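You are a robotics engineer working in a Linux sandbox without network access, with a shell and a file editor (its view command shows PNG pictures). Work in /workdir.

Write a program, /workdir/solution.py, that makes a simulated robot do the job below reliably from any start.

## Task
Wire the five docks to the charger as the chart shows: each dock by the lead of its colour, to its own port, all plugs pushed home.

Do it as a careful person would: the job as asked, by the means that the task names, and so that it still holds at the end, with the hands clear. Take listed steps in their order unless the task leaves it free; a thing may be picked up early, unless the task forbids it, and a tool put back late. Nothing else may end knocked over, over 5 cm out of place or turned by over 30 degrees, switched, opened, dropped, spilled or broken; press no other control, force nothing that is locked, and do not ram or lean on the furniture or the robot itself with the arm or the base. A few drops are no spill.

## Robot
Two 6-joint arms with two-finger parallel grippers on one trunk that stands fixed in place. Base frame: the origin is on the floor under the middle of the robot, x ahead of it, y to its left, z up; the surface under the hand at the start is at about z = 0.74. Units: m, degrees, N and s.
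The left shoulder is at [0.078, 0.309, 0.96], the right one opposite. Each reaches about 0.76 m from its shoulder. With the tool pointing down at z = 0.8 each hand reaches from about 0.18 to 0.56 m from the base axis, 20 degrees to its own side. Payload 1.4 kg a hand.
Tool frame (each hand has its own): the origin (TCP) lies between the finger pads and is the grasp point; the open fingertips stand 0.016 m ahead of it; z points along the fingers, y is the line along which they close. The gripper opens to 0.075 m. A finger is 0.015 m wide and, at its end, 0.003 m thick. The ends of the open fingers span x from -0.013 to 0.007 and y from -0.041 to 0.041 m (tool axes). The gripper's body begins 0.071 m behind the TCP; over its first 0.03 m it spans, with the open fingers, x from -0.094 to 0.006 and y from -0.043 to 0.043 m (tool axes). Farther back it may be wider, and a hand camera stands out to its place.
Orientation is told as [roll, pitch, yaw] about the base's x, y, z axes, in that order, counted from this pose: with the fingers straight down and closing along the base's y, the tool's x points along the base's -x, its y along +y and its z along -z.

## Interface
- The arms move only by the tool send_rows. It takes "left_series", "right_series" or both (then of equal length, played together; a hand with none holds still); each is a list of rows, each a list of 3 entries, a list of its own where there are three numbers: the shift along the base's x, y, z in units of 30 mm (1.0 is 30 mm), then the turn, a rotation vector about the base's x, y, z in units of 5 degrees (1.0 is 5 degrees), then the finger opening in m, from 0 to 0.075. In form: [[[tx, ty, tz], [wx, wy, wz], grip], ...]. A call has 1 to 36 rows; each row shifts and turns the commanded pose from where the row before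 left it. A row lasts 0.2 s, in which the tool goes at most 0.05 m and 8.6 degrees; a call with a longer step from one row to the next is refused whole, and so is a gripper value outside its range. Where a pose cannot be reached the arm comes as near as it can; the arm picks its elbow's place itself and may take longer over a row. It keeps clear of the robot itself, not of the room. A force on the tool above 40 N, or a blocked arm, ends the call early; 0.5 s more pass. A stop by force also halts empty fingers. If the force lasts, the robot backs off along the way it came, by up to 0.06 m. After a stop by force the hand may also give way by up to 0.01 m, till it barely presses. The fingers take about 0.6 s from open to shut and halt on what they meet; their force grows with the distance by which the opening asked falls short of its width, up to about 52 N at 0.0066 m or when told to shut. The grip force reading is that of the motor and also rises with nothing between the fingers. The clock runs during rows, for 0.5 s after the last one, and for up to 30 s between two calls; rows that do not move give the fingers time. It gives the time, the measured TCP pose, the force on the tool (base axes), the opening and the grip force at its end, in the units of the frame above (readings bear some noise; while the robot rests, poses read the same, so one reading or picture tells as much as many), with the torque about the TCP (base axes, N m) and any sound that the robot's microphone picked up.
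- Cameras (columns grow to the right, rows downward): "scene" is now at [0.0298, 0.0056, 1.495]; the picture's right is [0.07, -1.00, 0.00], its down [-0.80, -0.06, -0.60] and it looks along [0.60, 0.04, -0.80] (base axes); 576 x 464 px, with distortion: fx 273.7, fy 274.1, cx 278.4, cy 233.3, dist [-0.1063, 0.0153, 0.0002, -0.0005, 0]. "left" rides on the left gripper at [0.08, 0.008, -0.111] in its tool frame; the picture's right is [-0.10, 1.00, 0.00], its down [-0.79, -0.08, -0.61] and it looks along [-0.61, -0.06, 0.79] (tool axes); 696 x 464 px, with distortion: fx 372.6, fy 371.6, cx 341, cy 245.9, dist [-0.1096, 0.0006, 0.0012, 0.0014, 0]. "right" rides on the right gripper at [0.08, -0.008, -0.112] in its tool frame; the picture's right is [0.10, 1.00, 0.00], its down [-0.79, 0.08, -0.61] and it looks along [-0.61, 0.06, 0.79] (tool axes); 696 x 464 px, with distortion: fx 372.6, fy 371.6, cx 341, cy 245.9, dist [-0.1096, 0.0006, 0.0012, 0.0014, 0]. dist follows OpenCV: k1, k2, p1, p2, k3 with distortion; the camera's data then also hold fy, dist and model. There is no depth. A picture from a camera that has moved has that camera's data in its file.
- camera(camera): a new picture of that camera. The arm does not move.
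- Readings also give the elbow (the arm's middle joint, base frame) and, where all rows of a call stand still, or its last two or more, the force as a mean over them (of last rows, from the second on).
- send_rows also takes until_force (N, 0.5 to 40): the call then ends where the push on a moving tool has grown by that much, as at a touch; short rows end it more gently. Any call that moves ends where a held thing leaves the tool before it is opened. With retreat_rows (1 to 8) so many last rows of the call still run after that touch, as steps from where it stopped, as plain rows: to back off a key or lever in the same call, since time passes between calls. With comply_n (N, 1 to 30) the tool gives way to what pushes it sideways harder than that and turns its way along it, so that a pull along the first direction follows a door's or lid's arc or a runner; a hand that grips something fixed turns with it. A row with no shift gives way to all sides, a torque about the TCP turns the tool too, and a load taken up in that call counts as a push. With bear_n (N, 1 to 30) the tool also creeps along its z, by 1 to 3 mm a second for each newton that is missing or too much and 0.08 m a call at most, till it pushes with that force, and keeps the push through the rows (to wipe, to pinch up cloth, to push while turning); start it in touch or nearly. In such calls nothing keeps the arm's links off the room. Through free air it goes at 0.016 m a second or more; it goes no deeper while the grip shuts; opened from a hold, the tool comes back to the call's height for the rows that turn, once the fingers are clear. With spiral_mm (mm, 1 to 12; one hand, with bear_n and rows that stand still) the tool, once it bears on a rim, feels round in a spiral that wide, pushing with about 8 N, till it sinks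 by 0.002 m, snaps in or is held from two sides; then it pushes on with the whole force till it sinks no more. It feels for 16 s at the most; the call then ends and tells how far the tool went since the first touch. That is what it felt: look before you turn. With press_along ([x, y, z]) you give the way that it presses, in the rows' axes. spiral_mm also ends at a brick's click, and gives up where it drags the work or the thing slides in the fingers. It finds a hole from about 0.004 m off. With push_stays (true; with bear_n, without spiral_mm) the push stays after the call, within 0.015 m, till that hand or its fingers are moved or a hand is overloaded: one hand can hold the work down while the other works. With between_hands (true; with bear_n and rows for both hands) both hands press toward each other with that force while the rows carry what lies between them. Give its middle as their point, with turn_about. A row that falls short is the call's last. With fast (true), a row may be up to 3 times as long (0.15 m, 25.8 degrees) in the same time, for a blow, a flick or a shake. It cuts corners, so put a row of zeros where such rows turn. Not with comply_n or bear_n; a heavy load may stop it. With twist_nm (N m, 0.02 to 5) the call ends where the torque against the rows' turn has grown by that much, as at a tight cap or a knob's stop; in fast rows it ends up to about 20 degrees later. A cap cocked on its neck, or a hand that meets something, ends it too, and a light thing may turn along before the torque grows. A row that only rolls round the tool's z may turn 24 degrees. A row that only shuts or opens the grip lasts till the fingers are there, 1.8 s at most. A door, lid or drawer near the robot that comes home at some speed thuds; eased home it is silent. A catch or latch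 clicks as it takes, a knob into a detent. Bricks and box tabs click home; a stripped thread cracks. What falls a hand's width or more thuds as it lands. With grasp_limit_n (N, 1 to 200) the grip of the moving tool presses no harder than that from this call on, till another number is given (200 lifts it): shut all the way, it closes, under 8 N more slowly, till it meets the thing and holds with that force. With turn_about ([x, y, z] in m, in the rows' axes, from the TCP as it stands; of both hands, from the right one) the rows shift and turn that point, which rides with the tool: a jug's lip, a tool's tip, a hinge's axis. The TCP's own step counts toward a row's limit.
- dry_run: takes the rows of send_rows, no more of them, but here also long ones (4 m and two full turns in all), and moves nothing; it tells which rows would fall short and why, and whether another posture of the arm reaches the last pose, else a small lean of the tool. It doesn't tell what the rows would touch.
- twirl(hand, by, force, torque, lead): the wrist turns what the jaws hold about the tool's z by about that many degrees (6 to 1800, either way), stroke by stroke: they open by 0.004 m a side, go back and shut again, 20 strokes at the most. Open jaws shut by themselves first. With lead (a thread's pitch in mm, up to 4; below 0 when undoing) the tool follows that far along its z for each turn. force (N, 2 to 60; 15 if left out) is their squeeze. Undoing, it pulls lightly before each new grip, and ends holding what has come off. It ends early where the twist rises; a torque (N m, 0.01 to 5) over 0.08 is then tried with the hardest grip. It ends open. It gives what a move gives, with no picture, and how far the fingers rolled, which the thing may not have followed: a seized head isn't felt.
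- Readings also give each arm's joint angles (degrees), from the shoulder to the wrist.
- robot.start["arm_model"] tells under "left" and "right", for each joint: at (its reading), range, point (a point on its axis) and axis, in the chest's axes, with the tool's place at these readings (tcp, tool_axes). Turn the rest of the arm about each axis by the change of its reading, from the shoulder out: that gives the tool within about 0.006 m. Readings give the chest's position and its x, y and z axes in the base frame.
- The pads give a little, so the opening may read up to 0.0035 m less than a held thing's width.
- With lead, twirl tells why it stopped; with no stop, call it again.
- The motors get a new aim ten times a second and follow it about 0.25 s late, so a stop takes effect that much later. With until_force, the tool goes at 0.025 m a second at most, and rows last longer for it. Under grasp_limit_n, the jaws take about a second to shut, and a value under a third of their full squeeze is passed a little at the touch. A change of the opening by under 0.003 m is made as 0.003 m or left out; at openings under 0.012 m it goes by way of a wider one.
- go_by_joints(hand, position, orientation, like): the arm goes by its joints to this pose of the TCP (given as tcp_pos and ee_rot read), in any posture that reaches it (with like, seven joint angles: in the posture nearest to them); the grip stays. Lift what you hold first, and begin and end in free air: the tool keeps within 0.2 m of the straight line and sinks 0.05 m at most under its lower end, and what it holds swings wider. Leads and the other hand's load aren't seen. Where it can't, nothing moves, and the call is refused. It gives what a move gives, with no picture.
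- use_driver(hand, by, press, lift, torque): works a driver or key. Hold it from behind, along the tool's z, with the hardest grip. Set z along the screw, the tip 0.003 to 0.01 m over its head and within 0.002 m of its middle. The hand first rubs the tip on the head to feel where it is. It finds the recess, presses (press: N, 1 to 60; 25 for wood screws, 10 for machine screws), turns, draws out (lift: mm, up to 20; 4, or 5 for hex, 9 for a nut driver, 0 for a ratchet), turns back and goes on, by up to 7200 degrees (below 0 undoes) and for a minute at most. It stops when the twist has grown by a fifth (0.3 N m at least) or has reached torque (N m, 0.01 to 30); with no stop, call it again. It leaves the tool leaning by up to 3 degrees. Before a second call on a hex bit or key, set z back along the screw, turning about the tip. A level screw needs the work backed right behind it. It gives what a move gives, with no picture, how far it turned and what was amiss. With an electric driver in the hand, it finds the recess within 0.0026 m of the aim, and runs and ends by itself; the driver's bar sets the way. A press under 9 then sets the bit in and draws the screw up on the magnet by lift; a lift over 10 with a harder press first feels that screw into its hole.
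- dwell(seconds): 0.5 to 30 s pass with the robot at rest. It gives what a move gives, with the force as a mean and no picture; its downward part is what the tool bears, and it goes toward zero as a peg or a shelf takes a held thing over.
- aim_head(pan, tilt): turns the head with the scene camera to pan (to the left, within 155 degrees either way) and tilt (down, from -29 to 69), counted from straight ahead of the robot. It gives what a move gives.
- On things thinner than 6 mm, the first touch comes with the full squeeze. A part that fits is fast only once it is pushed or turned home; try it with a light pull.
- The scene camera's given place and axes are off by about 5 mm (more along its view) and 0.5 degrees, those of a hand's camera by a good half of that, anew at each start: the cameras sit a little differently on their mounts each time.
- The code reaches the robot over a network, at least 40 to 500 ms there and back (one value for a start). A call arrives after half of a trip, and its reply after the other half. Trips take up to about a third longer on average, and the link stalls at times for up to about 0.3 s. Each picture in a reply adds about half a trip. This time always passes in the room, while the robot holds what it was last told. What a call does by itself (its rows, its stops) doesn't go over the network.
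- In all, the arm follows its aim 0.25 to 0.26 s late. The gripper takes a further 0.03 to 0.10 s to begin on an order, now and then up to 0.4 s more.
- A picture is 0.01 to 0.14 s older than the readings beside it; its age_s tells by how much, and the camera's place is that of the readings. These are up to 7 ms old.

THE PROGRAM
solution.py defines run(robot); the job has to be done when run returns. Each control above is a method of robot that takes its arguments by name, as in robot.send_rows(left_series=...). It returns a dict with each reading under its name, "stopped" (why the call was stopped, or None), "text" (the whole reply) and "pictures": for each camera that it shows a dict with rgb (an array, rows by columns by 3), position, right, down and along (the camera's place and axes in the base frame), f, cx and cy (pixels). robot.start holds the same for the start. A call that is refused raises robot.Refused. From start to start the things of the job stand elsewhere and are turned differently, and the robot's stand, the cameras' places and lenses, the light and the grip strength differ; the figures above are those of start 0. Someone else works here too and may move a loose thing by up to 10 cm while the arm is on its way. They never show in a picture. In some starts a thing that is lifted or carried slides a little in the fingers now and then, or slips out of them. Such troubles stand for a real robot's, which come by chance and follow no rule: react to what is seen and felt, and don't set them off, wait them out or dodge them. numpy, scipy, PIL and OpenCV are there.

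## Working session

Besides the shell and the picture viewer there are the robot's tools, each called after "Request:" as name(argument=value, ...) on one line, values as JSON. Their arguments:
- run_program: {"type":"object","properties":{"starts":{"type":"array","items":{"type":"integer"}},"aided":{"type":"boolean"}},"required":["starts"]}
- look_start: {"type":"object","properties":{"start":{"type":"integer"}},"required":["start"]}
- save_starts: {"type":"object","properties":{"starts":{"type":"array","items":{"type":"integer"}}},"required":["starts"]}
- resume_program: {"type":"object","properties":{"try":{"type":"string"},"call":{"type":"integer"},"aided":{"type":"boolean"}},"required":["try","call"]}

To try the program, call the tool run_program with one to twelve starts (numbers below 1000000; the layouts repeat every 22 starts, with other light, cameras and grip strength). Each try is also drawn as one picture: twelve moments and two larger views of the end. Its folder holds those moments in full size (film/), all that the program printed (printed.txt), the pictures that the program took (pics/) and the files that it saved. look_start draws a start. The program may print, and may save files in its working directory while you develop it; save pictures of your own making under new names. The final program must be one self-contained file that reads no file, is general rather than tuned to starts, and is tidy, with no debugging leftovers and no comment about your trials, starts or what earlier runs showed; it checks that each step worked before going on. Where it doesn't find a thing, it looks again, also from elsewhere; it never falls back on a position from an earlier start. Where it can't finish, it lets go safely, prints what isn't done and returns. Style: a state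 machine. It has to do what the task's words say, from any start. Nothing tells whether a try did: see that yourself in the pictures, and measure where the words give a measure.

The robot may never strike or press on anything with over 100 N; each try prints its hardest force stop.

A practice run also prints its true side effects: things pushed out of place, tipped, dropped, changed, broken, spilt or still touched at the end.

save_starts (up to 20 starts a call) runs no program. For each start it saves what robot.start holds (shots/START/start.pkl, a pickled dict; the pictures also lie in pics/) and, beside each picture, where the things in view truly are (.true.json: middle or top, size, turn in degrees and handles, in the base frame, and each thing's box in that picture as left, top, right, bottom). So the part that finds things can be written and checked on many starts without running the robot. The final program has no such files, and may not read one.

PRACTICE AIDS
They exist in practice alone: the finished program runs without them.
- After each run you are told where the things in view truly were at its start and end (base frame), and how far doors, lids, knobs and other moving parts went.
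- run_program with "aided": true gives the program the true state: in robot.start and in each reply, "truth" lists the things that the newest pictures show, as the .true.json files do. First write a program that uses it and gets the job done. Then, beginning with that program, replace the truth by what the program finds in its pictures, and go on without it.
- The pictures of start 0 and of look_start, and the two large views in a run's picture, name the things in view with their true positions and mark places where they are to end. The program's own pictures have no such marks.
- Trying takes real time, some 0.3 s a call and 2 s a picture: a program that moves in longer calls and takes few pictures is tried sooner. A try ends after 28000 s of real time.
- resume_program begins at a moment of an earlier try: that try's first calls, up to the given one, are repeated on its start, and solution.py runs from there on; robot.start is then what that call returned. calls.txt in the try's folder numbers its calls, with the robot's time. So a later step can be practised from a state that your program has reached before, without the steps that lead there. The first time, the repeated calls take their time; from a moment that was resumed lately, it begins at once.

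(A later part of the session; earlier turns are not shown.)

```bash
cd /workdir && cat src/p5_plug.py src/p6_plan.py
```

```text
# ----------------------------------------------------------------------------
# Plugs: found roughly from the head, then fitted to their outline in a hand's view.
# ----------------------------------------------------------------------------

BODY, THICK = 0.027, 0.011
NOSE = BODY / 2 + 0.01                          # from the body's middle to the metal tip's end
WIDTH = {"flat": 0.017, "small": 0.013}
LYING = TABLE + THICK / 2
SIGNS = np.array(list(itertools.product((-1, 1), repeat=3)))
RING = np.stack([np.zeros(8), np.cos(np.arange(8) * np.pi / 4), np.sin(np.arange(8) * np.pi / 4)], -1)
BOOT = np.vstack([RING * 0.0036 - EX * x for x in (BODY / 2, BODY / 2 + 0.0085)])
CORD = np.vstack([RING * 0.003 - EX * (BODY / 2 + 0.008), RING * 0.0045 - EX * 0.04 - EZ * 0.002])


class Eye:
    """Tells the leads' colours in one camera, given how it shows the docks and the table."""

    def __init__(self, white, ground, colours):
        self.white, self.ground, self.colours = white, ground - white, np.array(colours)

    def shares(self, rgb):
        """For each lead, how much of its colour each pixel has."""
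        hue, colours = tint(rgb) - self.white - self.ground, self.colours - self.ground
        lean = hue @ colours.T / length(colours)
        return ((lean / length(colours)) * (lean == lean.max(-1, keepdims=True))
                * (lean > length(hue)[..., None] * np.cos(30 * DEG)))

    def masks(self, view):
        """For each lead, the pixels that show it."""
        masks = (self.shares(blur(view.rgb, 0.6)) > 0.42).astype(np.uint8)
        return cv2.morphologyEx(cv2.morphologyEx(masks, cv2.MORPH_OPEN, disc(1)), cv2.MORPH_CLOSE, disc(1))

    def cover(self, view, lead):
        """How much of each pixel the lead covers; not a number where another lead may hide it."""
        masks = self.masks(view)
        mask, others = masks[..., lead], np.delete(masks, lead, -1).max(-1)
        colour = np.exp(self.colours[lead] @ TINT_AXES)
        chroma = blur(view.rgb, 0.6) @ ((colour - colour.mean()) / np.exp(self.white @ TINT_AXES)).astype(np.float32)
        low, high = cv2.erode(chroma, disc(3)), cv2.dilate(chroma, disc(3))
        edge = (chroma - low) / (high - low + 1e-3)
        cover = np.maximum(cv2.erode(mask, disc(2)), edge * cv2.dilate(mask, disc(1)))
        return np.where(cv2.dilate(cv2.morphologyEx(others, cv2.MORPH_OPEN, disc(2)), disc(2)), np.nan, cover)


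class Plug:
    """A plug's place; its own x points to its tip."""

    def __init__(self, centre, yaw, width, tilt=0.0, roll=0.0):
        self.centre, self.width = np.array(centre, float), width
        self.yaw, self.tilt, self.roll = wrap(yaw), tilt, roll

    @property
    def axes(self):
        return turn(2, self.yaw) @ turn(0, self.roll) @ turn(1, -self.tilt)

    @property
    def kind(self):
        return "flat" if self.width > 0.014 else "small"

    @property
    def tip(self):
        return self.centre + self.axes[:, 0] * NOSE

    @property
    def rear(self):
        return self.centre - self.axes[:, 0] * BODY / 2

    def outline(self, view, pixels, corners):
        """How far inside the outline of a convex part each pixel is, from 0 to 1."""
        uv = view.project(self.centre + corners @ self.axes.T)
        hull = uv[cv2.convexHull(uv.astype(np.float32), returnPoints=False)[:, 0]]
        out = (np.roll(hull, -1, 0) - hull)[:, ::-1] * [1, -1]
        out /= length(out)[:, None] + 1e-9
        return np.clip(0.5 - (pixels @ out.T - (hull * out).sum(1)).max(1) / 3, 0, 1)

    def misfit(self, view, pixels, cover, glare=False):
        """Difference between a lead's cover of some pixels and this plug's outline.

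        With glare, the top face need not show the lead's colour.
        """
        half = np.array([BODY, self.width, THICK]) / 2
        body = (SIGNS[:, None] * (half - 0.0007 * (1 - np.eye(3)))).reshape(-1, 3)
        least = solid = np.maximum(self.outline(view, pixels, body), self.outline(view, pixels, BOOT))
        most = np.maximum(solid, self.outline(view, pixels, CORD))
        if (view.origin - self.centre) @ self.axes[:, 0] > half[0]:
            metal = SIGNS * [0.005, half[1] - 0.002, 0.0028] + EX * (NOSE - 0.005)
            least = least * (1 - self.outline(view, pixels, metal))
        if glare:
            top = self.outline(view, pixels, SIGNS * [half[0], half[1] + 0.002, 0.004] + EZ * (half[2] + 0.003))
            least, most = self.outline(view, pixels, body) * (1 - top), np.maximum(most, top)
        return cover - np.clip(cover, least, most), least


def window(view, cover, point, radius):
    """Every other pixel round a point, and the cover there."""
    r = radius * view.lens[0, 0] / max((point - view.origin) @ view.axes[:, 2], 0.08)
    rows, columns = np.indices(cover.shape)
    pixels = np.stack([columns, rows], -1)[((rows + columns) % 2 == 0) & ~np.isnan(cover)]
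    pixels = pixels[length(pixels - view.project(point)) < r]
    return pixels.astype(float), cover[pixels[:, 1], pixels[:, 0]]


def fit_plug(view, cover, guess, doubt, glare=False):
    """Refines a plug in a view; doubt: of its x, y, z, yaw and width.

    Gives the plug and the share of its outline that the picture contradicts.
    """
    pixels = window(view, cover, guess.centre, 0.028)

    def plug(x):
        x = (x - 1) * doubt
        return Plug(guess.centre + guess.axes @ x[:3], guess.yaw + x[3], guess.width + x[4], guess.tilt, guess.roll)

    def misfit(x):
        return np.r_[plug(x).misfit(view, *pixels, glare)[0], x - 1]

    starts = [np.array([0, 0, z, 0, 0]) + 1 for z in (np.arange(-2.25, 2.3, 0.5) if doubt[2] else [0.0])]
    start = min(starts, key=lambda x: length(misfit(x)))
    best = plug(least_squares(misfit, start, diff_step=1e-3, max_nfev=25, xtol=1e-3).x)
    errors, inside = best.misfit(view, *pixels, glare)
    return best, ((errors ** 2 * np.where(errors < 0, 1, 0.25)).sum() + 5) / (inside.sum() + 5)


class Hold:
    """How a plug sits in a hand: where its rear face is, and the tool's pitch that makes it level."""

    RISES = np.arange(-0.009, 0.013, 0.0002)

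    def __init__(self, plug, tool):
        tcp, axes = tool
        self.rear, self.width = (plug.rear - tcp) @ axes * [1, 0, 1], plug.width
        self.pitch = self.first_pitch = np.arccos(-axes[2, 2])
        self.evidence = np.zeros((2, len(self.RISES)))

    def plug(self, tool, pitch=None):
        tcp, axes = tool
        own = axes @ tool_axes(0, self.pitch if pitch is None else pitch).T
        yaw, roll, dip = Rotation.from_matrix(own).as_euler("ZXY")
        return Plug(tcp + axes @ self.rear + own[:, 0] * BODY / 2, yaw, self.width, -dip, roll)

    def front_edge(self, view, eye, lead):
        """For each rise of the plug's front edge: does its colour end there, and how sharply."""
        plug = self.plug(view.tool, self.first_pitch)
        across = np.linspace(-0.27, 0.27, 13)[:, None] * plug.width
        edge = EX * (BODY / 2 - 0.001) + EZ * (THICK / 2 + self.RISES[:, None, None]) + EY * across
        strip = view.sample(view.rgb, plug.centre + edge @ plug.axes.T, cv2.INTER_CUBIC).mean(1)
        rgb = ndimage.gaussian_filter1d(strip / np.exp(eye.white @ TINT_AXES), 1.0, axis=0)
        hue, (u, v) = tint(rgb + 8), eye.colours[lead] / length(eye.colours[lead])
        coloured = ((hue @ [u, v] - abs(hue @ [v, -u]) - 0.02) / 0.1).clip(0, 1)
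        sharp = length(np.gradient(np.sqrt(rgb.clip(0) + 10), axis=0))
        return ndimage.convolve1d(coloured, np.sign(np.arange(-12, 13)) / 12, mode="nearest"), sharp / (sharp + 0.3)

    def refit(self, view, eye, lead):
        """Takes in one more picture from the hand; gives the share of the outline that it contradicts."""
        tcp, axes = view.tool
        plug, error = fit_plug(view, eye.cover(view, lead), self.plug(view.tool), [0, .001, .003, 0, .0003], glare=True)
        self.rear = (plug.rear - tcp) @ axes
        ends, sharp = self.front_edge(view, eye, lead)
        self.evidence = 0.6 * self.evidence + [ends - (self.RISES / 0.014) ** 2, sharp]
        near = np.exp(-((self.RISES - self.RISES[self.evidence[0].argmax()]) / 0.0012) ** 2 / 2)
        self.pitch = self.first_pitch - np.arcsin(self.RISES[(self.evidence[1] * near).argmax()] / BODY)
        return error


def table_grid(near, reach):
    """Points a millimetre apart, at the height of a lying plug's middle."""
    steps = np.arange(-reach, reach, 0.001)
    return np.stack(np.meshgrid(near[0] + steps, near[1] + steps, [LYING], indexing="ij"), -1)[:, :, 0]


def plugs_in_view(view, cover, near, reach):
    """The plugs of one lead that lie on the table within a reach of a place."""
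    grid = table_grid(near, reach)
    flat = view.sample(cover, grid)
    hidden = np.isnan(flat)
    flat[hidden] = (blur(np.nan_to_num(flat), 4) / (blur(~hidden, 4) + 1e-3))[hidden] > 0.4
    body = cv2.morphologyEx(flat, cv2.MORPH_OPEN, disc(5))
    found = []
    for at in peaks(blur(flat, 5) * cv2.dilate(cv2.erode(flat, disc(5)), disc(2)), 0.5, 22, 3):
        close = length(grid - grid[tuple(at)]) < 0.022
        centre = np.average(grid[close], 0, body[close] + 1e-9)
        pixels = window(view, cover, centre, 0.032)
        guesses = [Plug(centre, yaw, 0.015) for yaw in np.arange(0, 360, 15) * DEG]
        errors = np.array([(guess.misfit(view, *pixels)[0] ** 2).sum() for guess in guesses])
        ends = (errors.argmin(), (errors.argmin() + 12) % 24)
        plug, error = min((fit_plug(view, cover, guesses[k], [.005, .005, 0, 15 * DEG, .002]) for k in ends),
                          key=lambda fit: fit[1])
        if error < 0.25 and 0.009 < plug.width < 0.02:
            found.append(plug)
    return found


class Surroundings:
    """How other leads lie round a plug, as a hand sees it from above."""

    def __init__(self, view, masks, lead, plug):
        grid = table_grid(plug.centre, 0.11)
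        own = view.sample(masks[..., lead].copy(), grid)
        others = view.sample(np.delete(masks, lead, -1).max(-1), grid)
        x, y, _ = np.moveaxis((grid - plug.centre) @ plug.axes, -1, 0)
        beside = abs(y) - plug.width / 2
        self.covered = others[(beside < -0.002) & (x > -0.02) & (x < BODY / 2)].sum() > 12
        self.flanked = others[(beside < 0.011) & (x > -0.016) & (x < 0.01)].sum() > 12
        labels = cv2.connectedComponents(own)[1]
        joined = np.isin(labels, labels[(beside < 0) & (abs(x) < BODY / 2) & (own > 0)])
        near, beyond = (cv2.dilate(part.astype(np.uint8), disc(10)) for part in (joined, own & ~joined))
        self.pinned = (near & beyond & others)[np.hypot(x, y) < 0.1].sum() > 12


def cord_in_view(view, masks, lead, near):
    """A straight, free piece of a lead's cord near a place: a point on it and its direction."""
    grid = table_grid(near, 0.05) - EZ * 0.003
    own = view.sample(masks[..., lead].copy(), grid)
    others = view.sample(np.delete(masks, lead, -1).max(-1), grid) | cv2.morphologyEx(own, cv2.MORPH_OPEN, disc(4))
    clear = cv2.distanceTransform(1 - others, cv2.DIST_L2, 3) * 0.001
    points = grid[own > 0]
    for point in points[np.argsort(length(points - near) + 6 * (0.018 - clear[own > 0]).clip(0))[::8]]:
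        piece = points[length(points - point) < 0.014]
        if len(piece) > 40:
            _, spread, directions = np.linalg.svd(piece - piece.mean(0), full_matrices=False)
            if spread[1] < 0.27 * spread[0]:
                return piece.mean(0), directions[0]
    raise Setback("no free piece of the cord shows")


class Tabletop:
    """The head's view of the table: its extent, where the leads run and their loose plugs."""

    def __init__(self, view, eye, hiding):
        free = np.ones(view.rgb.shape[:2], np.uint8)
        for low, high in hiding:
            corners = view.project((low + high) / 2 + SIGNS * (high - low) / 2)
            cv2.fillConvexPoly(free, cv2.convexHull(corners.round().astype(np.int32)), 0)
        points = MAP + EZ * LYING
        top, free = view.sample(view.rgb, points, cv2.INTER_CUBIC), view.sample(free, points, cv2.INTER_NEAREST)
        plain = (length(tint(blur(top, 1.5)) - eye.white - eye.ground) < 0.08) & (top.sum(-1) > 120)
        plain = cv2.morphologyEx(plain.astype(np.uint8), cv2.MORPH_CLOSE, disc(5))
        surface = np.zeros_like(plain)
        parts = blobs(cv2.morphologyEx(plain, cv2.MORPH_OPEN, disc(8)), 1)
        if not parts:
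            raise Setback("no table in view")
        cv2.fillConvexPoly(surface, cv2.convexHull(parts[0].astype(np.int32)), 1)
        self.inland = cv2.distanceTransform(np.pad(surface, 1), cv2.DIST_L2, 3)[1:-1, 1:-1] * CELL
        self.shares = ((eye.shares(top) - 0.15) / 0.85).clip(0, 1) * (surface * free)[..., None]
        self.plugs = [self.find_plugs(share) for share in np.moveaxis(self.shares, -1, 0)]

    def cord(self, lead):
        """Points of the table where a lead shows."""
        parts = blobs(self.shares[..., lead] > 0.2, 25)
        return np.vstack([np.empty((0, 3))] + [MAP[part[:, 1], part[:, 0]] + EZ * LYING for part in parts])

    def hazard(self, points, lead):
        """A cost for being near the table's edge or near another lead."""
        cells = ((points - MAP[0, 0])[..., :2] / CELL).round().astype(int).clip(0, np.array(MAP.shape[:2]) - 1)
        cells = tuple(np.moveaxis(cells, -1, 0))
        others = np.delete(self.shares, lead, -1).max(-1) < 0.3
        clear = cv2.distanceTransform(others.astype(np.uint8), cv2.DIST_L2, 3)[cells] * CELL
        return 8 * (0.025 - clear).clip(0) + 20 * (0.055 - self.inland[cells]).clip(0)

    @staticmethod
    def find_plugs(share):
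        found = []
        for at in peaks(blur(share, 2.2), 0.6, 14, 3):
            centre = MAP[tuple(at)]
            for _ in range(3):
                weight = share * (length(MAP - centre) < 0.017)
                centre = np.average(MAP.reshape(-1, 3), 0, weight.ravel())
            near = length(MAP - centre) < 0.05
            offsets, weight = MAP[near] - centre, share[near]
            yaws = np.arange(0, 360, 5) * DEG
            x, y, _ = np.moveaxis(offsets @ turn(2, yaws), -1, 0)
            body = (abs(x) < BODY / 2 + 0.002) & (abs(y) < 0.008)
            tail = (x < -BODY / 2) & (x > -0.035) & (abs(y) < 0.005)
            best = ((body + tail * 1.0 - (x > BODY / 2 + 0.003)) @ weight).argmax()
            width = weight @ ((abs(x[best]) < 0.01) & (abs(y[best]) < 0.016)) * CELL ** 2 / 0.02
            found.append(Plug(centre + EZ * LYING, yaws[best], width))
        return found


# ----------------------------------------------------------------------------
# Room to move: clearances, routes, grips and places to set a plug down.
# ----------------------------------------------------------------------------

PUSH_PITCH = 43 * DEG                           # keeps the hand off both the table and the socket's face
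PITCH_RANGE = np.array([35, 53]) * DEG
HOVER = 0.055
LEASH = 0.43                                    # how far apart the ends of a cord may be taken
CRUISE = TABLE + 0.085                          # takes the fingers over the cords of seated plugs
STAGES = np.stack(np.meshgrid(np.arange(0.21, 0.62, 0.015), np.arange(-0.72, 0.721, 0.03), [LYING],
                              indexing="ij"), -1)[:, :, 0]
HEADINGS = np.arange(-180, 180, 15) * DEG
FINGER_SECTIONS = [(.002, .012, .003), (-.010, .007, .005), (.002, -.004, .009), (-.020, -.008, .010),
                   (-.002, -.025, .017), (-.035, -.025, .017), (-.005, -.05, .024), (-.035, -.05, .024),
                   (-.06, -.055, .024)]         # tool x, tool z, thickness
PALM = ([(x, y, -.086, .017) for x in (-.079, -.044, -.009) for y in (-.04, -.014, .014, .04)]
        + [(x, y, z, .007) for x in (-.087, -.001) for y in (-.05, .05) for z in (-.078, -.094)]
        + [(-.044, 0, -.125, .035), (-.044, 0, -.166, .04), (.08, 0, -.111, .022), (.04, 0, -.115, .012)])
TRUNK = np.array([[[-.3, -.48, 0], [.17, .48, .852]], [[-.1, -.06, 0], [.08, .06, 1.6]],
                  [[0, .23, 0], [.135, .38, 1.0]], [[0, -.38, 0], [.135, -.23, 1.0]]])


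def hand_spheres(opening):
    fingers = [(x, side * (opening + t) / 2, z, t / 2) for x, z, t in FINGER_SECTIONS for side in (-1, 1)]
    spheres = np.array(fingers + PALM)
    return spheres[:, :3], spheres[:, 3]


def gap(points, radii, boxes):
    """The least distance between any of some spheres (last but one axis) and some boxes."""
    least = np.full(points.shape[:-2], np.inf)
    for low, high in boxes:
        outside = np.maximum(np.maximum(low - points, points - high), 0)
        least = np.minimum(least, (length(outside) - radii).min(-1))
    return least


def box(point, low, high):
    return np.array([point + low, point + high])


def fixture_boxes(charger, docks):
    """Boxes round the charger, the docks, what stands in them and the chart behind."""
    boxes = [box(charger, -CHARGER * [0, .5, 0], CHARGER * [1, .5, 1]),
             box(charger, [0.02, -0.12, 0], [0.07, 0.12, 0.004]),
             box(charger, [0.075, -0.6, 0], [0.4, 0.6, 0.35])]
    for foot in docks:
        boxes += [box(foot, -DOCK * [0, .5, 0], DOCK * [1, .5, 1]),
                  box(foot, [0.022, -0.025, 0], [0.072, 0.025, 0.27]),
                  box(foot, [-0.02, -0.01, 0], [0, 0.01, 0.004])]
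    return boxes


def room(arm, tcp, axes, opening, boxes):
    """Clearance of the hand and forearm at true poses; below zero also where out of reach."""
    tcp, axes = np.broadcast_arrays(tcp[..., None], axes)
    shape, tcp, axes = tcp.shape[:-2], tcp[..., 0].reshape(-1, 3), axes.reshape(-1, 3, 3)
    q, margin = arm.joints_for(tcp, axes)
    result, fine = np.full(len(q), -1.0), margin > 2.5 * DEG
    centres, radii = hand_spheres(opening)
    read_tcp, read_axes, joints, _ = arm.linkage.forward(q[fine])
    hand = tcp[fine, None] + centres @ np.swapaxes(axes[fine], 1, 2)
    forearm = joints[:, None, 3] + np.array([0, .2, .4])[:, None] * (joints[:, None, 2] - joints[:, None, 3])
    own = gap(read_tcp[:, None] + centres @ np.swapaxes(read_axes, 1, 2), radii, TRUNK)
    result[fine] = np.min([gap(hand, radii, boxes), gap(forearm, 0.05, boxes), np.where(own > 0, own + 0.02, -1),
                           (hand[..., 2] - radii)[:, -len(PALM):].min(1) - TABLE], 0)
    return result.reshape(shape)


def by_joints(arm, poses):
    """Rows through some poses with the joints moving evenly between them."""
    knots = np.array([arm.linkage.inverse(p - arm.model[SHIFT], a)[0] for p, a in poses])
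    spans = [max(abs(b - a).max() / (6 * DEG), 1e-6) for a, b in zip(knots, knots[1:])]
    spans = np.r_[0, np.cumsum(np.maximum(spans, length(np.diff([p for p, _ in poses], axis=0)) / 0.03))]
    marks = np.r_[np.linspace(0, spans[-1], int(spans[-1]) + 3)[1:-1], spans[-1] - np.array([.3, .08, 0]) * min(spans[-1] / 2, 1)]
    tcp, axes, _, _ = arm.linkage.forward(np.stack([np.interp(marks, spans, q) for q in knots.T], -1))
    return tcp + arm.model[SHIFT], axes


def route(arm, goal, boxes, anchor=None):
    """Rows to a pose that keep clear of all, and within a cord's length of its anchor."""
    start = arm.pose
    ends = [room(arm, *pose, arm.grip, boxes) for pose in (start, goal)]
    if ends[1] < 0:
        raise Setback(f"the {arm.side} hand has no room where it is to go")
    lifts = [EZ * up - EX * back for up in (0, 0.045, 0.09, 0.16, 0.24) for back in (0, 0.04, 0.09)]
    ways = sorted(itertools.product(lifts, repeat=2), key=lambda pair: length(pair[0]) + length(pair[1]))
    middle = np.array([0.33, (start[0][1] + goal[0][1]) / 2, 0.96]), tool_axes(0, 0)
    for wanted, detour, (rise, fall) in itertools.product((0.022, 0.008), ([], [middle]), ways):
        poses = [start, (start[0] + rise, start[1]), *detour, (goal[0] + fall, goal[1]), goal]
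        for tcp, axes in (arm.sweep(poses, 0.03, 6.5 * DEG), by_joints(arm, poses)):
            way_out, way_in = length(tcp - start[0]), length(tcp - goal[0])
            needed = np.minimum(wanted, np.minimum(ends[0] + way_out / 4, ends[1] + way_in / 4) - 0.003)
            floor = np.minimum(CRUISE, np.minimum(start[0][2] + way_out * 0.6, goal[0][2] + way_in * 0.6)) - 0.004
            leash = np.inf if anchor is None else max(LEASH, length(np.array([start[0], goal[0]]) - anchor).max()) + 0.01
            if ((tcp[:, 2] >= floor).all() and (anchor is None or length(tcp - anchor).max() < leash)
                    and arm.joints_for(tcp, axes)[1].min() > 0.6 * DEG
                    and abs(np.diff(arm.joints_for(tcp, axes)[0], axis=0)).max(initial=0) < 30 * DEG
                    and (room(arm, tcp, axes, arm.grip, boxes) >= needed).all()):
                return tcp, axes
    raise Setback(f"the {arm.side} hand finds no clear way")


class Grip:
    """A way to hold a lying plug by its sides: from behind or (flipped) from its tip."""

    def __init__(self, arm, pitch, flipped=False):
        self.arm, self.pitch, self.flipped = arm, pitch, flipped
        self.steep = pitch < PITCH_RANGE[0]
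        self.can_push = not self.steep and not flipped

    def pose(self, centre, yaw):
        """The tool's pose; a steep grip takes the plug's upper part, above any cord beside it."""
        heading = np.asarray(yaw) + np.pi * self.flipped
        axes = tool_axes(heading, self.pitch)
        behind, low = 0.007 - 0.005 * self.pitch / PUSH_PITCH, 0.001 if self.steep else 0.003
        return centre - turn(2, heading)[..., 0] * behind - EZ * low - axes @ FINGERTIP, axes

    def room(self, centre, yaw, boxes):
        tcp, axes = self.pose(centre, yaw)
        return np.minimum(*(room(self.arm, tcp + EZ * up, axes, 0.03, boxes) for up in (0, HOVER)))


def all_grips(arms):
    """Every grip, the plainer ones first."""
    return [Grip(arm, pitch * DEG, flipped) for flipped in (False, True)
            for pitch in (43, 38, 48, 0, 15, 28) for arm in arms]


class Planner:
    """Chooses grips, and places on the table to set a plug down."""

    def __init__(self, arms, fixtures):
        self.arms, self.fixtures, self.grips, self.maps = arms, fixtures, all_grips(arms), {}

    def open_grips(self, plug, boxes):
        return [grip for grip in self.grips if grip.room(plug.centre, plug.yaw, boxes) > 0.004]

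    def reach(self, grip):
        """At which stages and headings a grip has room."""
        key = grip.arm, grip.pitch
        if key not in self.maps:
            self.maps[key] = np.stack([Grip(*key).room(STAGES, yaw, self.fixtures) for yaw in HEADINGS], -1) > 0.008
        return np.roll(self.maps[key], len(HEADINGS) // 2 * grip.flipped, -1)

    def pushers(self, home):
        """The arms that can push a plug home there."""
        def fit(arm):
            return min(room(arm, *Grip(arm, pitch).pose(home.centre - EX * back, 0), 0.03, self.fixtures)
                       for pitch in PUSH_PITCH + np.array([-4, 4]) * DEG for back in (0, 0.022))
        return [arm for arm in self.arms if fit(arm) > 0] or [max(self.arms, key=fit)]

    def readiness(self, home):
        """How surely a plug at each stage and heading can be taken in a grip for pushing it home."""
        return np.max([ndimage.uniform_filter(self.reach(Grip(arm, PUSH_PITCH)) * 1.0, (3, 3, 5),
                                              mode=("constant", "constant", "wrap")) for arm in self.pushers(home)], 0)

    def cheapest(self, grips, plug, cost, boxes):
        """The grip and the stage with the least cost, given one for each stage and heading."""
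        options = []
        for grip in grips:
            turns = abs(wrap(HEADINGS + np.pi * grip.flipped) - wrap(plug.yaw + np.pi * grip.flipped))
            total = np.where(self.reach(grip) & (turns < 170 * DEG), cost + 0.04 * turns + 0.05 * grip.pitch, np.inf)
            for at in zip(*np.unravel_index(np.argsort(total, None)[:40], total.shape)):
                if np.isfinite(total[at]) and grip.room(STAGES[at[:2]], HEADINGS[at[2]], boxes) > 0.006:
                    options.append((total[at], grip, Plug(STAGES[at[:2]], HEADINGS[at[2]], plug.width)))
                    break
        if not options:
            raise Setback("no grip and no place to set it down")
        return min(options, key=lambda option: option[0])[1:]
```

```bash
cd /workdir && cat src/p3_head.py src/p4_hand.py
```

```text
# ----------------------------------------------------------------------------
# The things of the job, and what the head camera tells about them.
# ----------------------------------------------------------------------------

COUNT = 5
SOCKET_HEIGHT = TABLE + 0.034
DOCK = np.array([0.09, 0.074, 0.056])           # depth, width, height
CHARGER = np.array([0.09, 0.195, 0.06])
PORT_PITCH = 0.036
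CHART_LEAN = 28 * DEG
TINT_AXES = np.array([[0.707, -0.707, 0], [0.408, 0.408, -0.816]], np.float32)
HEADER_TINT = np.array([-0.35, -0.17])
PALETTE = {"red": (130, 36, 30), "pink": (120, 70, 88), "yellow": (158, 130, 25),
           "green": (40, 105, 52), "blue": (28, 55, 112)}

CELL = 0.002
MAP = np.stack(np.meshgrid(np.arange(0.16, 0.8, CELL), np.arange(-0.75, 0.75, CELL), [0.0],
                           indexing="ij"), -1)[:, :, 0]


def blur(image, sigma):
    return cv2.GaussianBlur(image.astype(np.float32), (0, 0), sigma)


def disc(radius):
    return cv2.getStructuringElement(cv2.MORPH_ELLIPSE, (2 * radius + 1,) * 2)


def tint(rgb):
    """Colour without its brightness, as a point in the plane; grey is at the origin."""
    return np.log(np.asarray(rgb, np.float32) + 6) @ TINT_AXES.T


def colour_name(hue):
    return max(PALETTE, key=lambda name: hue @ tint(PALETTE[name]) - length(tint(PALETTE[name])) ** 2 / 2)


def along(hue, colour, spread):
    """How much of a colour each tint holds; zero where its hue is another."""
    share = hue @ colour / (colour @ colour)
    return share * (share * length(colour) > length(hue) * np.cos(spread))


def peaks(score, floor, spacing, most):
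    """Indices of the highest local maxima, each at least a spacing from the others."""
    score, found = score.copy(), []
    while len(found) < most and score.max() > floor:
        at = np.array(np.unravel_index(score.argmax(), score.shape))
        found.append(at)
        low, high = np.maximum(at - spacing, 0), at + spacing + 1
        score[low[0]:high[0], low[1]:high[1]] = -np.inf
    return found


def table_tint(*views):
    """The tint and the brightness of the table's top."""
    middle = MAP[60:180:4, 200:550:4] + EZ * TABLE
    colours = np.vstack([view.sample(view.rgb, middle)[view.sees(middle)] for view in views])
    return np.median(tint(colours), 0), np.median(colours.sum(1))


def window_mean(image, xs, ys):
    """Mean of a table map over a window given in metres from each cell."""
    (x0, x1), (y0, y1) = np.round(np.array([xs, ys]) / CELL).astype(int)
    mean = cv2.blur(image.astype(np.float32), (y1 - y0 + 1, x1 - x0 + 1), anchor=(0, 0))
    return ndimage.shift(mean, (-x0, -y0), order=0)


def find_fixtures(view):
    """Middles of the front foot edges of the charger and the docks, and the docks' white."""
    ground, bright = table_tint(view)
    top = view.sample(view.rgb, MAP + EZ * TABLE)
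    hue, light = tint(blur(top, 1)) - ground, top.sum(-1) / bright
    plain = (length(hue) < 0.09) & (light > 0.4)
    dark = (light < 0.45) & (length(hue) < 0.45) & (light > 0)
    white = (hue[..., 1] > 0.08) & (length(hue - [0.08, 0.2]) < 0.2) & (light > 0.45)

    half = CHARGER[1] / 2
    score = (window_mean(dark, (0.002, 0.03), (-half, half))
             + window_mean(dark, (0.05, 0.08), (-half, half))
             - window_mean(dark, (-0.03, -0.002), (-half, half))
             - window_mean(dark, (0.002, 0.03), (half, half + 0.02)) / 2
             - window_mean(dark, (0.002, 0.03), (-half - 0.02, -half)) / 2)
    score[window_mean(plain, (-0.1, -0.02), (-half, half)) < 0.4] = 0
    found = peaks(score, 1.0, 1, 1)
    if not found:
        raise Setback("no charger in view")
    charger = MAP[tuple(found[0])] + EZ * TABLE

    half = DOCK[1] / 2
    score = (window_mean(white, (0.002, 0.02), (-half, half))
             + window_mean(white, (-0.018, -0.004), (-0.008, 0.008)) / 2
             - window_mean(white, (-0.02, -0.002), (0.016, half)) / 2
             - window_mean(white, (-0.02, -0.002), (-half, -0.016)) / 2
             - window_mean(white, (-0.06, -0.03), (-half, half)))
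    score[window_mean(plain, (-0.1, -0.03), (-half, half)) < 0.4] = 0
    score[MAP[..., 0] > charger[0] + CHARGER[0] / 2] = 0
    found = peaks(score, 1.05, np.array([40, 35]), COUNT)
    if len(found) < COUNT:
        raise Setback(f"only {len(found)} docks in view")
    docks = np.array(sorted((MAP[tuple(at)] + EZ * TABLE for at in found), key=lambda p: -p[1]))
    return charger, docks, np.median([tint(top[i + 3:i + 25, j - 12:j + 13]) for i, j in found], (0, 1, 2))


def blobs(mask, least):
    """Pixel lists (column, row) of the mask's parts, the largest first."""
    count, labels, stats, _ = cv2.connectedComponentsWithStats(mask.astype(np.uint8))
    order = sorted(range(1, count), key=lambda k: -stats[k, cv2.CC_STAT_AREA])
    return [np.argwhere(labels == k)[:, ::-1] for k in order if stats[k, cv2.CC_STAT_AREA] >= least]


def chart_boards(view, white):
    """Head-on pictures of what lies under each bar of the chart header's colour."""
    header = along(tint(blur(view.rgb, 1.0)) - white, HEADER_TINT, 17 * DEG) > 0.3
    header = cv2.morphologyEx(header.astype(np.uint8), cv2.MORPH_CLOSE, disc(4))
    for bar in blobs(cv2.morphologyEx(header, cv2.MORPH_OPEN, disc(2)), 400):
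        corners = cv2.boxPoints(cv2.minAreaRect(bar))
        corners = corners[np.argsort(corners[:, 0])]
        left, right = view.on_plane(corners.reshape(2, 2, 2).mean(1), 2, TABLE + 0.25)
        across = right - left
        down = np.cross(across, EZ) * np.sin(CHART_LEAN) - EZ * length(across) * np.cos(CHART_LEAN)
        s, t = np.meshgrid(np.linspace(-0.05, 1.05, 440), np.linspace(0, 1.1, 440))
        yield view.sample(view.rgb, left + s[..., None] * across + t[..., None] * down, cv2.INTER_CUBIC)


def dark_strokes(grey, radius):
    paper = cv2.morphologyEx(grey, cv2.MORPH_CLOSE, disc(radius))
    return (paper - grey) / (paper + 20)


def light_strokes(grey, radius):
    return cv2.morphologyEx(np.log(grey + 25), cv2.MORPH_TOPHAT, disc(radius))


def chart_rows(board, white):
    """For each row of the chart its swatch's tint and the ink of its name and its number."""
    hue = tint(blur(board, 1.5)) - white
    patches = blobs(cv2.morphologyEx((length(hue) > 0.22).astype(np.uint8), cv2.MORPH_OPEN, disc(6)), 350)
    patches = [p for p in patches if len(p) < 1600]
    columns = [[q for q in patches if abs(q[:, 0].mean() - p[:, 0].mean()) < 10] for p in patches]
    column = sorted(max(columns, key=len, default=[]), key=lambda p: p[:, 1].mean())[:COUNT]
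    if len(column) < COUNT:
        return None
    middles = np.array([p[:, 1].mean() for p in column])
    pitch = np.median(np.diff(middles))
    even = np.arange(COUNT) * pitch + np.median(middles - np.arange(COUNT) * pitch)
    if abs(even - middles).max() > pitch / 5:
        return None
    ink = dark_strokes(board.mean(-1).astype(np.float32), 6)
    rows = []
    for patch, middle in zip(column, even):
        def band(share):
            return ink[int(middle - share * pitch):int(middle + share * pitch) + 1]
        rows.append((np.median(hue[patch[:, 1], patch[:, 0]], 0),
                     band(0.33)[:, 26:patch[:, 0].min() - 8], band(0.42)[:, 345:400]))
    return rows


def glyph(ink, size, trim=(0, 0)):
    """Writing cut to its outline and brought to one size, with unit contrast."""
    spans = []
    for profile in (np.sort(ink, 0)[-4:].mean(0), ink.mean(1) if size[0] > size[1] else ink.max(1)):
        inked = np.nonzero(profile >= 0.6 * profile.min() + 0.4 * profile.max())[0]
        spans.append(np.array([inked[0] - 0.5, inked[-1] + 0.5]))
    xs, ys = spans[0] + np.array(trim) * np.ptp(spans[0]), spans[1]
    grid = np.meshgrid(*(np.linspace(*(s + np.ptp(s) * np.array([-2, 2]) / n), n, dtype=np.float32)
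                         for s, n in zip((xs, ys), size)))
    image = blur(cv2.remap(ink, *grid, cv2.INTER_LINEAR), 1.2)
    image -= image.mean(1, keepdims=True) if size[0] > size[1] else image.mean()
    return image.ravel() / (length(image.ravel()) + 1e-9)


def likeness(written, labels, size):
    """How well each piece of writing matches each label, allowing for a loose cut."""
    cuts = list(itertools.product(np.linspace(-2, 2, 5) / size[0], repeat=2))
    ours = np.array([[glyph(ink, size, cut) for cut in cuts] for ink in written])
    return (ours @ np.array([glyph(ink, size) for ink in labels]).T).max(1)


def best_match(scores):
    """The one-to-one match with the highest score, and its lead over the next best."""
    orders = np.array(list(itertools.permutations(range(len(scores)))))
    totals = scores[np.arange(len(scores)), orders].sum(1)
    second, first = np.argsort(totals)[-2:]
    return orders[first], totals[first] - totals[second]


# ----------------------------------------------------------------------------
# What the hand cameras tell: sockets, the arms' true geometry, and plugs.
# ----------------------------------------------------------------------------

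FINE = 0.0004
FINGERTIP = np.array([0.0052, 0, 0.0156])
OPEN_TIPS = FINGERTIP + np.outer([-1, 1], EY) * (OPEN / 2 + 0.0019)


def face_grid(centre, half_width, below, above):
    """Points on an upright face around a centre, in the order of a head-on picture."""
    ys = np.arange(round(half_width / FINE), -round(half_width / FINE) - 1, -1) * FINE
    zs = np.arange(round(above / FINE), -round(below / FINE) - 1, -1) * FINE
    return centre + ys[None, :, None] * EY + zs[:, None, None] * EZ


def top_of(score, grid):
    """The point of a grid where a score peaks, between its cells, and that score."""
    i, j = np.array(np.unravel_index(score[1:-1, 1:-1].argmax(), np.array(score.shape) - 2)) + 1
    point = grid[i, j].copy()
    for low, high, step in ((score[i - 1, j], score[i + 1, j], grid[i + 1, j] - point),
                            (score[i, j - 1], score[i, j + 1], grid[i, j + 1] - point)):
        point += step * np.clip((high - low) / max(4 * score[i, j] - 2 * (low + high), 1e-9), -1, 1)
    return point, score[i, j]


class Socket:
    """A dock's socket or one of the charger's ports, with the writing above it."""

    def __init__(self, point, in_dock):
        self.first_guess, self.point, self.in_dock = point, point.copy(), in_dock
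        self.sightings = []

    def ink(self, view, grid):
        grey = view.sample(view.rgb.mean(-1).astype(np.float32), grid, cv2.INTER_CUBIC).clip(0)
        return (dark_strokes if self.in_dock else light_strokes)(blur(grey, 0.7), 7)

    def find(self, view, reach):
        """The socket's pixel in a view, sought within a reach of where it should be."""
        grid = face_grid(self.point, reach + 0.012, reach + 0.012, reach + 0.012)
        grid, rim = (grid[::2, ::2], 15) if self.in_dock else (grid, 30)
        if self.in_dock:
            grey = blur(view.sample(view.rgb.max(-1).astype(np.float32), grid), 0.7)
            y, z = np.meshgrid(*[np.arange(-12, 13) * 2 * FINE] * 2)
            ring = (abs(np.hypot(y / 0.0085, z / 0.0062) - 1) < 0.1).astype(np.uint8)
            score = 1 - blur(grey, 2.2) / (cv2.erode(grey, ring) + 1e-3) - 40 / (cv2.erode(grey, ring) + 40) / 2
        else:
            y, z = np.meshgrid(np.arange(-24, 25) * FINE, np.arange(-15, 16) * FINE)
            outline = np.exp(-(np.maximum(abs(y) - 0.0068, abs(z) - 0.0032) / 0.0008) ** 2)
            ink = np.pad(self.ink(view, grid), ((15, 15), (24, 24)))
            score = cv2.matchTemplate(ink, outline.astype(np.float32), cv2.TM_CCOEFF_NORMED)
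        inner = np.s_[rim:-rim, rim:-rim]
        point, best = top_of(score[inner], grid[inner])
        if best < (0.25 if self.in_dock else 0.75) or not view.sees(point, 12):
            return None
        if self.in_dock:
            grid = face_grid(point, 0.008, 0.006, 0.006)
            grey = view.sample(view.rgb.max(-1).astype(np.float32), grid)
            weight = (grey.min() * 0.35 + np.median(grey) * 0.65 - grey).clip(0)
            point = np.average(grid.reshape(-1, 3), 0, weight.ravel() + 1e-9)
        return view.project(point)

    def face_points(self, centre, rim=0.0):
        half = DOCK[1] / 2 - 0.003 if self.in_dock else PORT_PITCH / 2
        return face_grid(centre, half + rim, 0.008 + rim, 0.024 + rim)

    def learn_face(self):
        """Averages the sightings from nearest ahead into a head-on picture of the face."""
        def slant(sighting):
            ray = self.point - sighting[1].origin
            return length(ray) ** 2 / ray[0]
        inks = [self.ink(view, self.face_points(view.on_plane(uv, 0, self.point[0])))
                for _, view, uv in sorted(self.sightings, key=slant)[:3]]
        self.face = np.median(inks, 0)
        self.label = self.face[12:42] if self.in_dock else self.face[2:42, 25:-25]


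class Survey:
    """Fits the arms' models, the head's mount and the sockets' places to all sightings."""

    def __init__(self, arms, head, charger, docks):
        self.arms, self.head = arms, head
        self.feet = head.project(np.vstack([docks, charger]))
        lift = EZ * (SOCKET_HEIGHT - TABLE)
        self.docks = [Socket(foot + lift, True) for foot in docks]
        self.ports = [Socket(charger + lift + EY * PORT_PITCH * (COUNT // 2 - k), False) for k in range(COUNT)]
        self.sockets = self.docks + self.ports
        self.mount, self.tips = np.zeros(6), {}

    def place_head(self, view, mount=None):
        mount = self.mount if mount is None else mount
        view.origin, view.axes = view.told[0] + view.told[1] @ mount[3:], view.told[1] @ spin(mount[:3])
        return view

    def fit(self):
        groups = []
        for arm in self.arms:
            seen = [(k, view, uv) for k, socket in enumerate(self.sockets)
                    for owner, view, uv in socket.sightings if owner is arm]
            if seen:
                index, views, uv = zip(*seen)
                q = np.array([view.q for view in views])
                same = np.array([[a is b for a in views] for b in views], float)
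                count = same.sum(1, keepdims=True)
                shared = np.eye(len(q)) - same / count * (1 - 1 / np.sqrt(1 + count * 9))
                groups.append((arm, views[0], list(index), np.array(uv), q, np.array([v.slack for v in views]),
                               arm.linkage.weight_torque(q), arm.linkage.forward(q)[0].mean(0), shared / 0.4))

        def unpack(x):
            return x[:6] * np.repeat([0.8 * DEG, 0.006], 3), x[6:36].reshape(-1, 3) / 1000, \
                MODEL_PRIOR + x[36:].reshape(len(groups), -1) * MODEL_DOUBT

        def misfit(x):
            mount, points, models = unpack(x)
            feet = points[[*range(COUNT), COUNT + COUNT // 2]] - EZ * (SOCKET_HEIGHT - TABLE)
            errors = [x[:6], x[36:], (points[:, 2] - SOCKET_HEIGHT) / 0.0003,
                      (np.diff(points[COUNT:], axis=0) + EY * PORT_PITCH) / 0.0001,
                      (self.place_head(self.head, mount).project(feet) - self.feet) / 0.8]
            for (arm, lens, index, uv, q, slack, load, told, weight), model in zip(groups, models):
                tcp, axes = arm.true_pose(q, slack, model, load)
                errors.append((tcp.mean(0) - told) / 0.005)
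                origin, axes = arm.camera_pose(tcp, axes, model)
                off = weight @ (lens.pixels(apply(np.swapaxes(axes, 1, 2), points[index] - origin)) - uv)
                if arm in self.tips:
                    origin, axes = arm.camera_in_tool(model)
                    off = np.vstack([off, lens.pixels((OPEN_TIPS - origin) @ axes) - self.tips[arm]])
                errors.append(off / (1 + (off / 4) ** 2) ** 0.25)
            return np.concatenate([e.ravel() for e in errors])

        start = np.r_[np.zeros(6), np.ravel([s.point for s in self.sockets]) * 1000,
                      np.ravel([(group[0].model - MODEL_PRIOR) / MODEL_DOUBT for group in groups])]
        result = least_squares(misfit, start, method="lm", ftol=1e-4, max_nfev=1500)
        self.mount, points, models = unpack(result.x)
        self.place_head(self.head)
        for group, model in zip(groups, models):
            group[0].model = model
        for socket, point in zip(self.sockets, points):
            socket.point = point
            for arm, view, _ in socket.sightings:
                arm.place(view)
        return result.cost

    def find_fingertips(self, arm, views):
        """Notes where the open fingers end: they alone are dark in all the views."""
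        grey = np.percentile([view.rgb.mean(-1) for view in views], 85, axis=0)
        tips = []
        for corner in views[0].project(views[0].tool[0] + OPEN_TIPS @ views[0].tool[1].T).astype(int) - 22:
            patch = grey[corner[1]:corner[1] + 45, corner[0]:corner[0] + 45]
            for finger in blobs(patch < np.percentile(patch, [5, 80]).mean(), 100)[:1]:
                end = finger[:, 1].min()
                if end > 0 and finger[:, 1].max() == 44:
                    tips.append(corner + [finger[finger[:, 1] <= end + 2, 0].mean(), end])
        if len(tips) == 2:
            self.tips[arm] = np.array(tips)

    def sight(self, arm, view, sockets, reach):
        """Notes those of the sockets that the view shows clear of the fingers."""
        found = 0
        for socket in sockets:
            ray = socket.point - view.origin
            face = socket.face_points(socket.point)[::10, ::10]
            if (view.sees(face, 5).all() and length(ray) < min(0.36, 1.7 * ray[0])
                    and not behind_fingers(view, face).any()):
                uv = socket.find(view, reach)
                if uv is not None:
                    socket.sightings.append((arm, view, uv))
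                    found += 1
        return found


def face_shift(view, sockets, hidden):
    """How far the faces round some sockets show from where the arm's model has them."""
    rim, total, strength = 0.008, 0, 0
    n = round(rim / FINE)
    for socket in sockets:
        grid = socket.face_points(socket.point, rim)
        clear = (view.sample(hidden, grid) < 0.1) & view.sees(grid, 2) & ~behind_fingers(view, grid, 0.002)
        clear = cv2.erode(clear.astype(np.uint8), disc(3)).astype(np.float32)
        ink, face = socket.ink(view, grid) * clear, socket.face.astype(np.float32)
        face = face - blur(face, 8)
        total = total + cv2.matchTemplate(ink, face, cv2.TM_CCORR)
        strength = strength + np.array([(ink[n:-n, n:-n] ** 2).sum(), ((face * clear[n:-n, n:-n]) ** 2).sum()])
    return top_of(total / (np.sqrt(strength.prod()) + 1e-6), face_grid(np.zeros(3), rim, rim, rim))


def behind_fingers(view, points, margin=0.004):
    """Whether the hand may hide these points from its own camera."""
    tcp, axes = view.tool
    eye, rays = (view.origin - tcp) @ axes, (points - view.origin) @ axes
    x, y, z = np.moveaxis(eye + rays * (eye[0] / np.maximum(-rays[..., :1], 1e-6)), -1, 0)
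    side = abs(y) - view.width / 2
    return (z < -0.06) | ((z < 0.016 + margin) & (side > -margin) & (side < margin + 0.004 + 0.4 * (0.016 - z)))
```

```bash
cd /workdir && cat dev/hooks.py dev/brief.py; cat dev/ed.py; ls tmp | head -80; ls runs | tail -8
```

```text
import time, traceback
LOG=[]
S0=np.c_[np.array([[.485,.38],[.485,.29],[.565,-.25],[.485,-.39],[.485,-.48]]+[[.565,.067-.036*k] for k in range(5)]),[.774]*10]
def nm(end): return end.name.split()[1][0].upper()+end.kind[0]
def TR(w,end):
    return w.robot.truth.get(f"{end.name.split()[1]} {end.kind} plug")
def cmp(w,end,p):
    t=TR(w,end); s='at %s yaw %.0f w %.1f'%(p.centre.round(3)[:2],p.yaw/DEG,p.width*1e3)
    if not t: return s
    d=(p.centre-np.array(t['centre']))@turn(2,p.yaw)*1e3
    return s+' |err %s yaw %.0f ttilt %d'%(d.round(0),wrap(p.yaw-(t['yaw']+90)*DEG)/DEG,t['tilt']-90)
def slim(v):
    u=copy.copy(v); u.arm=getattr(getattr(v,'arm',None),'side','head'); u.rgb=cv2.imencode('.png',v.rgb)[1]; return u.__dict__
_fit=fit_plug
def fit_plug(*a,**k):
    p,e=_fit(*a,**k); fit_plug.err=e; fit_plug.plug=p; fit_plug.guess=a[2]; fit_plug.view=a[0]; return p,e
_fs=face_shift
def face_shift(*a):
    r=_fs(*a); face_shift.r=r; return r
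class Dev(Wiring):
    def run(self):
        self.t0=time.time()
        for name in 'find_layout measure_sockets read_chart choose locate search plan grasp set_aside tug carry align push release recover finish inspect'.split():
            setattr(self,name,self.logged(name,getattr(self,name)))
        try: Wiring.run(self)
        except Exception: say(traceback.format_exc()); raise
        finally:
            keep=dict(log=LOG,models={a.side:a.model for a in self.arms},start={k:v for k,v in self.robot.start.items()})
            if self.ends:
                keep['eyes']={getattr(k,'side',k):e.__dict__ for k,e in self.eyes.items()}
                keep['sockets']=[dict(point=s.point,face=s.face,in_dock=s.in_dock) for s in self.survey.sockets]
            pickle.dump(keep,open('log.pkl','wb'))
            say('END calls',self.robot.n,'sim %.0f'%self.robot.clock,'real %.0f'%(time.time()-self.t0),'cpu %.0f'%time.process_time(),'setbacks',self.setbacks,'seated',sum(e.seated for e in self.ends))
    def rec(self,what,view,end=None,**k):
        e=end or self.end
        LOG.append(dict(what=what,view=slim(view),n=self.robot.n,**(dict(lead=e.lead,kind=e.kind,truth=TR(self,e),socket=e.socket.point) if e else {}),
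                        **{a:(b.__dict__.copy() if isinstance(b,Plug) else b) for a,b in k.items()}))
    def head_view(self,n):
        v=Wiring.head_view(self,n)
        if self.ends: self.rec('head',self.survey.place_head(v),boxes=self.fixed(),all=dict(self.robot.truth))
        return v
    def logged(self,name,f):
        def g():
            say('--',name,'#%d'%self.robot.n,'t=%.0f'%self.robot.clock,nm(self.end) if self.end else '')
            if self.robot.clock>getattr(self,'LIMIT',2200) and name=='choose': say('TIME LIMIT'); return None
            fit_plug.view=None
            try: r=f()
            except (Setback,self.robot.Refused) as t:
                say('!! SETBACK',t); raise
            finally:
                if name=='grasp' and fit_plug.view:
                    say('    low %.2f'%fit_plug.err,cmp(self,self.end,fit_plug.plug),'width',self.grip.arm.width)
                    self.rec('low',fit_plug.view,guess=fit_plug.guess,plug=fit_plug.plug)
            e=self.end
            if name=='measure_sockets':
                P=np.array([s.point for s in self.survey.sockets]); c=P[7]-S0[7]; self.S=S0+np.r_[np.round(c[:2]/.05)*.05,0]
                say('socket err %.1f'%(abs(P-self.S).max()*1e3),[len(s.sightings) for s in self.survey.sockets])
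            if name=='locate' and r.__name__=='plan': say('   ',cmp(self,e,e.plug),*[k.upper() for k,v in self.around.__dict__.items() if v])
            if name=='plan' and r.__name__=='grasp':
                g=self.grip; say('    grip',g.arm.side,round(g.pitch/DEG),'flip'*g.flipped,*(['stage',self.stage.centre[:2],round(self.stage.yaw/DEG)] if self.stage else []),'tow'*int(e.needs_tow))
            return r
        g.__name__=name
        return g
    def spot(self,view,near,reach):
        r=Wiring.spot(self,view,near,reach); self.rec('top',view,near=near,reach=reach,**(dict(plug=self.end.plug) if r else {}))
        if not r: say('    notseen near',near[:2].round(2),'true',(TR(self,self.end) or {}).get('centre'))
        return r
    def see_hold(self):
        g=self.hold.plug(self.grip.arm.pose); fit_plug.view=None
        try: return Wiring.see_hold(self)
        finally:
            if fit_plug.view:
                p=self.hold.plug(fit_plug.view.tool); t=TR(self,self.end)
                self.rec('hold',fit_plug.view,guess=g,plug=p)
                say('    hold #%d %.2f'%(self.robot.n,fit_plug.err),(self.hold.rear*1e3).round(1),'lp %.0f'%(self.hold.pitch/DEG),'tilt %.0f'%(p.tilt/DEG),'true',t and t['tilt']-90)
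    def is_home(self,view,end):
        r=Wiring.is_home(self,view,end); self.rec('home',view,end,guess=fit_plug.guess,plug=fit_plug.plug)
        say('   ',nm(end),'%.2f %.1f'%(fit_plug.err,(fit_plug.plug.centre-fit_plug.guess.centre)[0]*1e3),'' if r else 'OUT'); return r
    def miss(self):
        m=Wiring.miss(self); t=TR(self,self.end); true=None
        if t:
            tip=np.array(t['centre'])+0.023*np.array([1,np.sin((t['yaw']+90)*DEG),np.sin((t['tilt']-90)*DEG)])
            true=((tip-self.S[length(self.S-self.end.socket.point).argmin()])*1e3).round(1)
        say('      miss',(m[1:]*1e3).round(1),'true',true,'shift',(face_shift.r[0][1:]*1e3).round(1),'score %.2f'%face_shift.r[1]); return m
def run(robot):
    Dev(Rec(robot)).run()
import sys,re
# brief.py run [from_call] [to_call] [-v]
V='-v' in sys.argv; A=[a for a in sys.argv if a!='-v']
L=open(f'/workdir/runs/{A[1]}/say.txt').read().split('\n')
lo=int(A[2]) if len(A)>2 else 0; hi=int(A[3]) if len(A)>3 else 1e9
n=0; out=''
for l in L:
    m=re.match(r'-- (\w+) #(\d+) t=\d+ ?(\w*)',l)
    if m: n=int(m[2])
    if not lo<=n<=hi: continue
    l=re.sub(r"the (\w+) lead's (\w)\w+ plug",lambda m:m[1][0].upper()+{'d':'s','c':'f'}[m[2]],l)
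    l=re.sub(r' +',' ',l).replace('[ ','[').replace(' ]',']').replace('. ',' ').replace('.]',']')
    l=re.sub(r'stopped in row (\d+) \((\w)\w+ hand\): ',r'r\1 \2 ',l); l=re.sub(r' \(the readings.*|; the commanded.*','',l).replace('HEARD ','*').replace('the force on the tool passed its limit at ','')
    if m:
        if m[1]=='locate': out+=f'\n{m[3]} #{n}'
        elif V or m[1] in('search','tug','inspect','finish','recover','align'): out+=f' {m[1]}#{n}'
        elif m[1]=='push': out+=' push'
    elif V: out+=' '+l
    elif l.startswith(' hold #'): pass
    elif l.startswith(' miss'): out+=' '+re.search(r'miss (\[.*?\])',l)[1]
    elif l.startswith(' low'): out+=' '+re.sub(r' at .*width','',l)
    else: out+=' '+re.sub(r' \|err.*ttilt 0| \|err.*(?= ttilt)','',l)
print(re.sub(' +',' ',out))
def sub(f,a,b,n=1):
    f='/workdir/'+f; s=open(f).read(); assert a in s,(f,a); open(f,'w').write(s.replace(a,b,n))
def between(f,a,b,new):
    f='/workdir/'+f; s=open(f).read(); i=s.index(a); j=s.index(b,i+1) if b else len(s); open(f,'w').write(s[:i]+new+s[j:])
a.png
b.png
cal0.pkl
draw.py
lay.pkl
sc0.png
sc1.png
sc2.png
sc3.png
sfm0.pkl
sfm1.pkl
sfm2.pkl
sfm3.pkl
sfm5.pkl
src_029
strips.pkl
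t1.py
t10.py
t2.py
t3.py
t4.py
t5.py
t6.py
t7.py
t8.py
t9.py
u1.py
u2.py
u3.py
u4.py
u5.py
u6.py
v1.py
029_start0
029_start1
029_start2
029_start3
030_start1
030_start15
030_start3
030_start8
```

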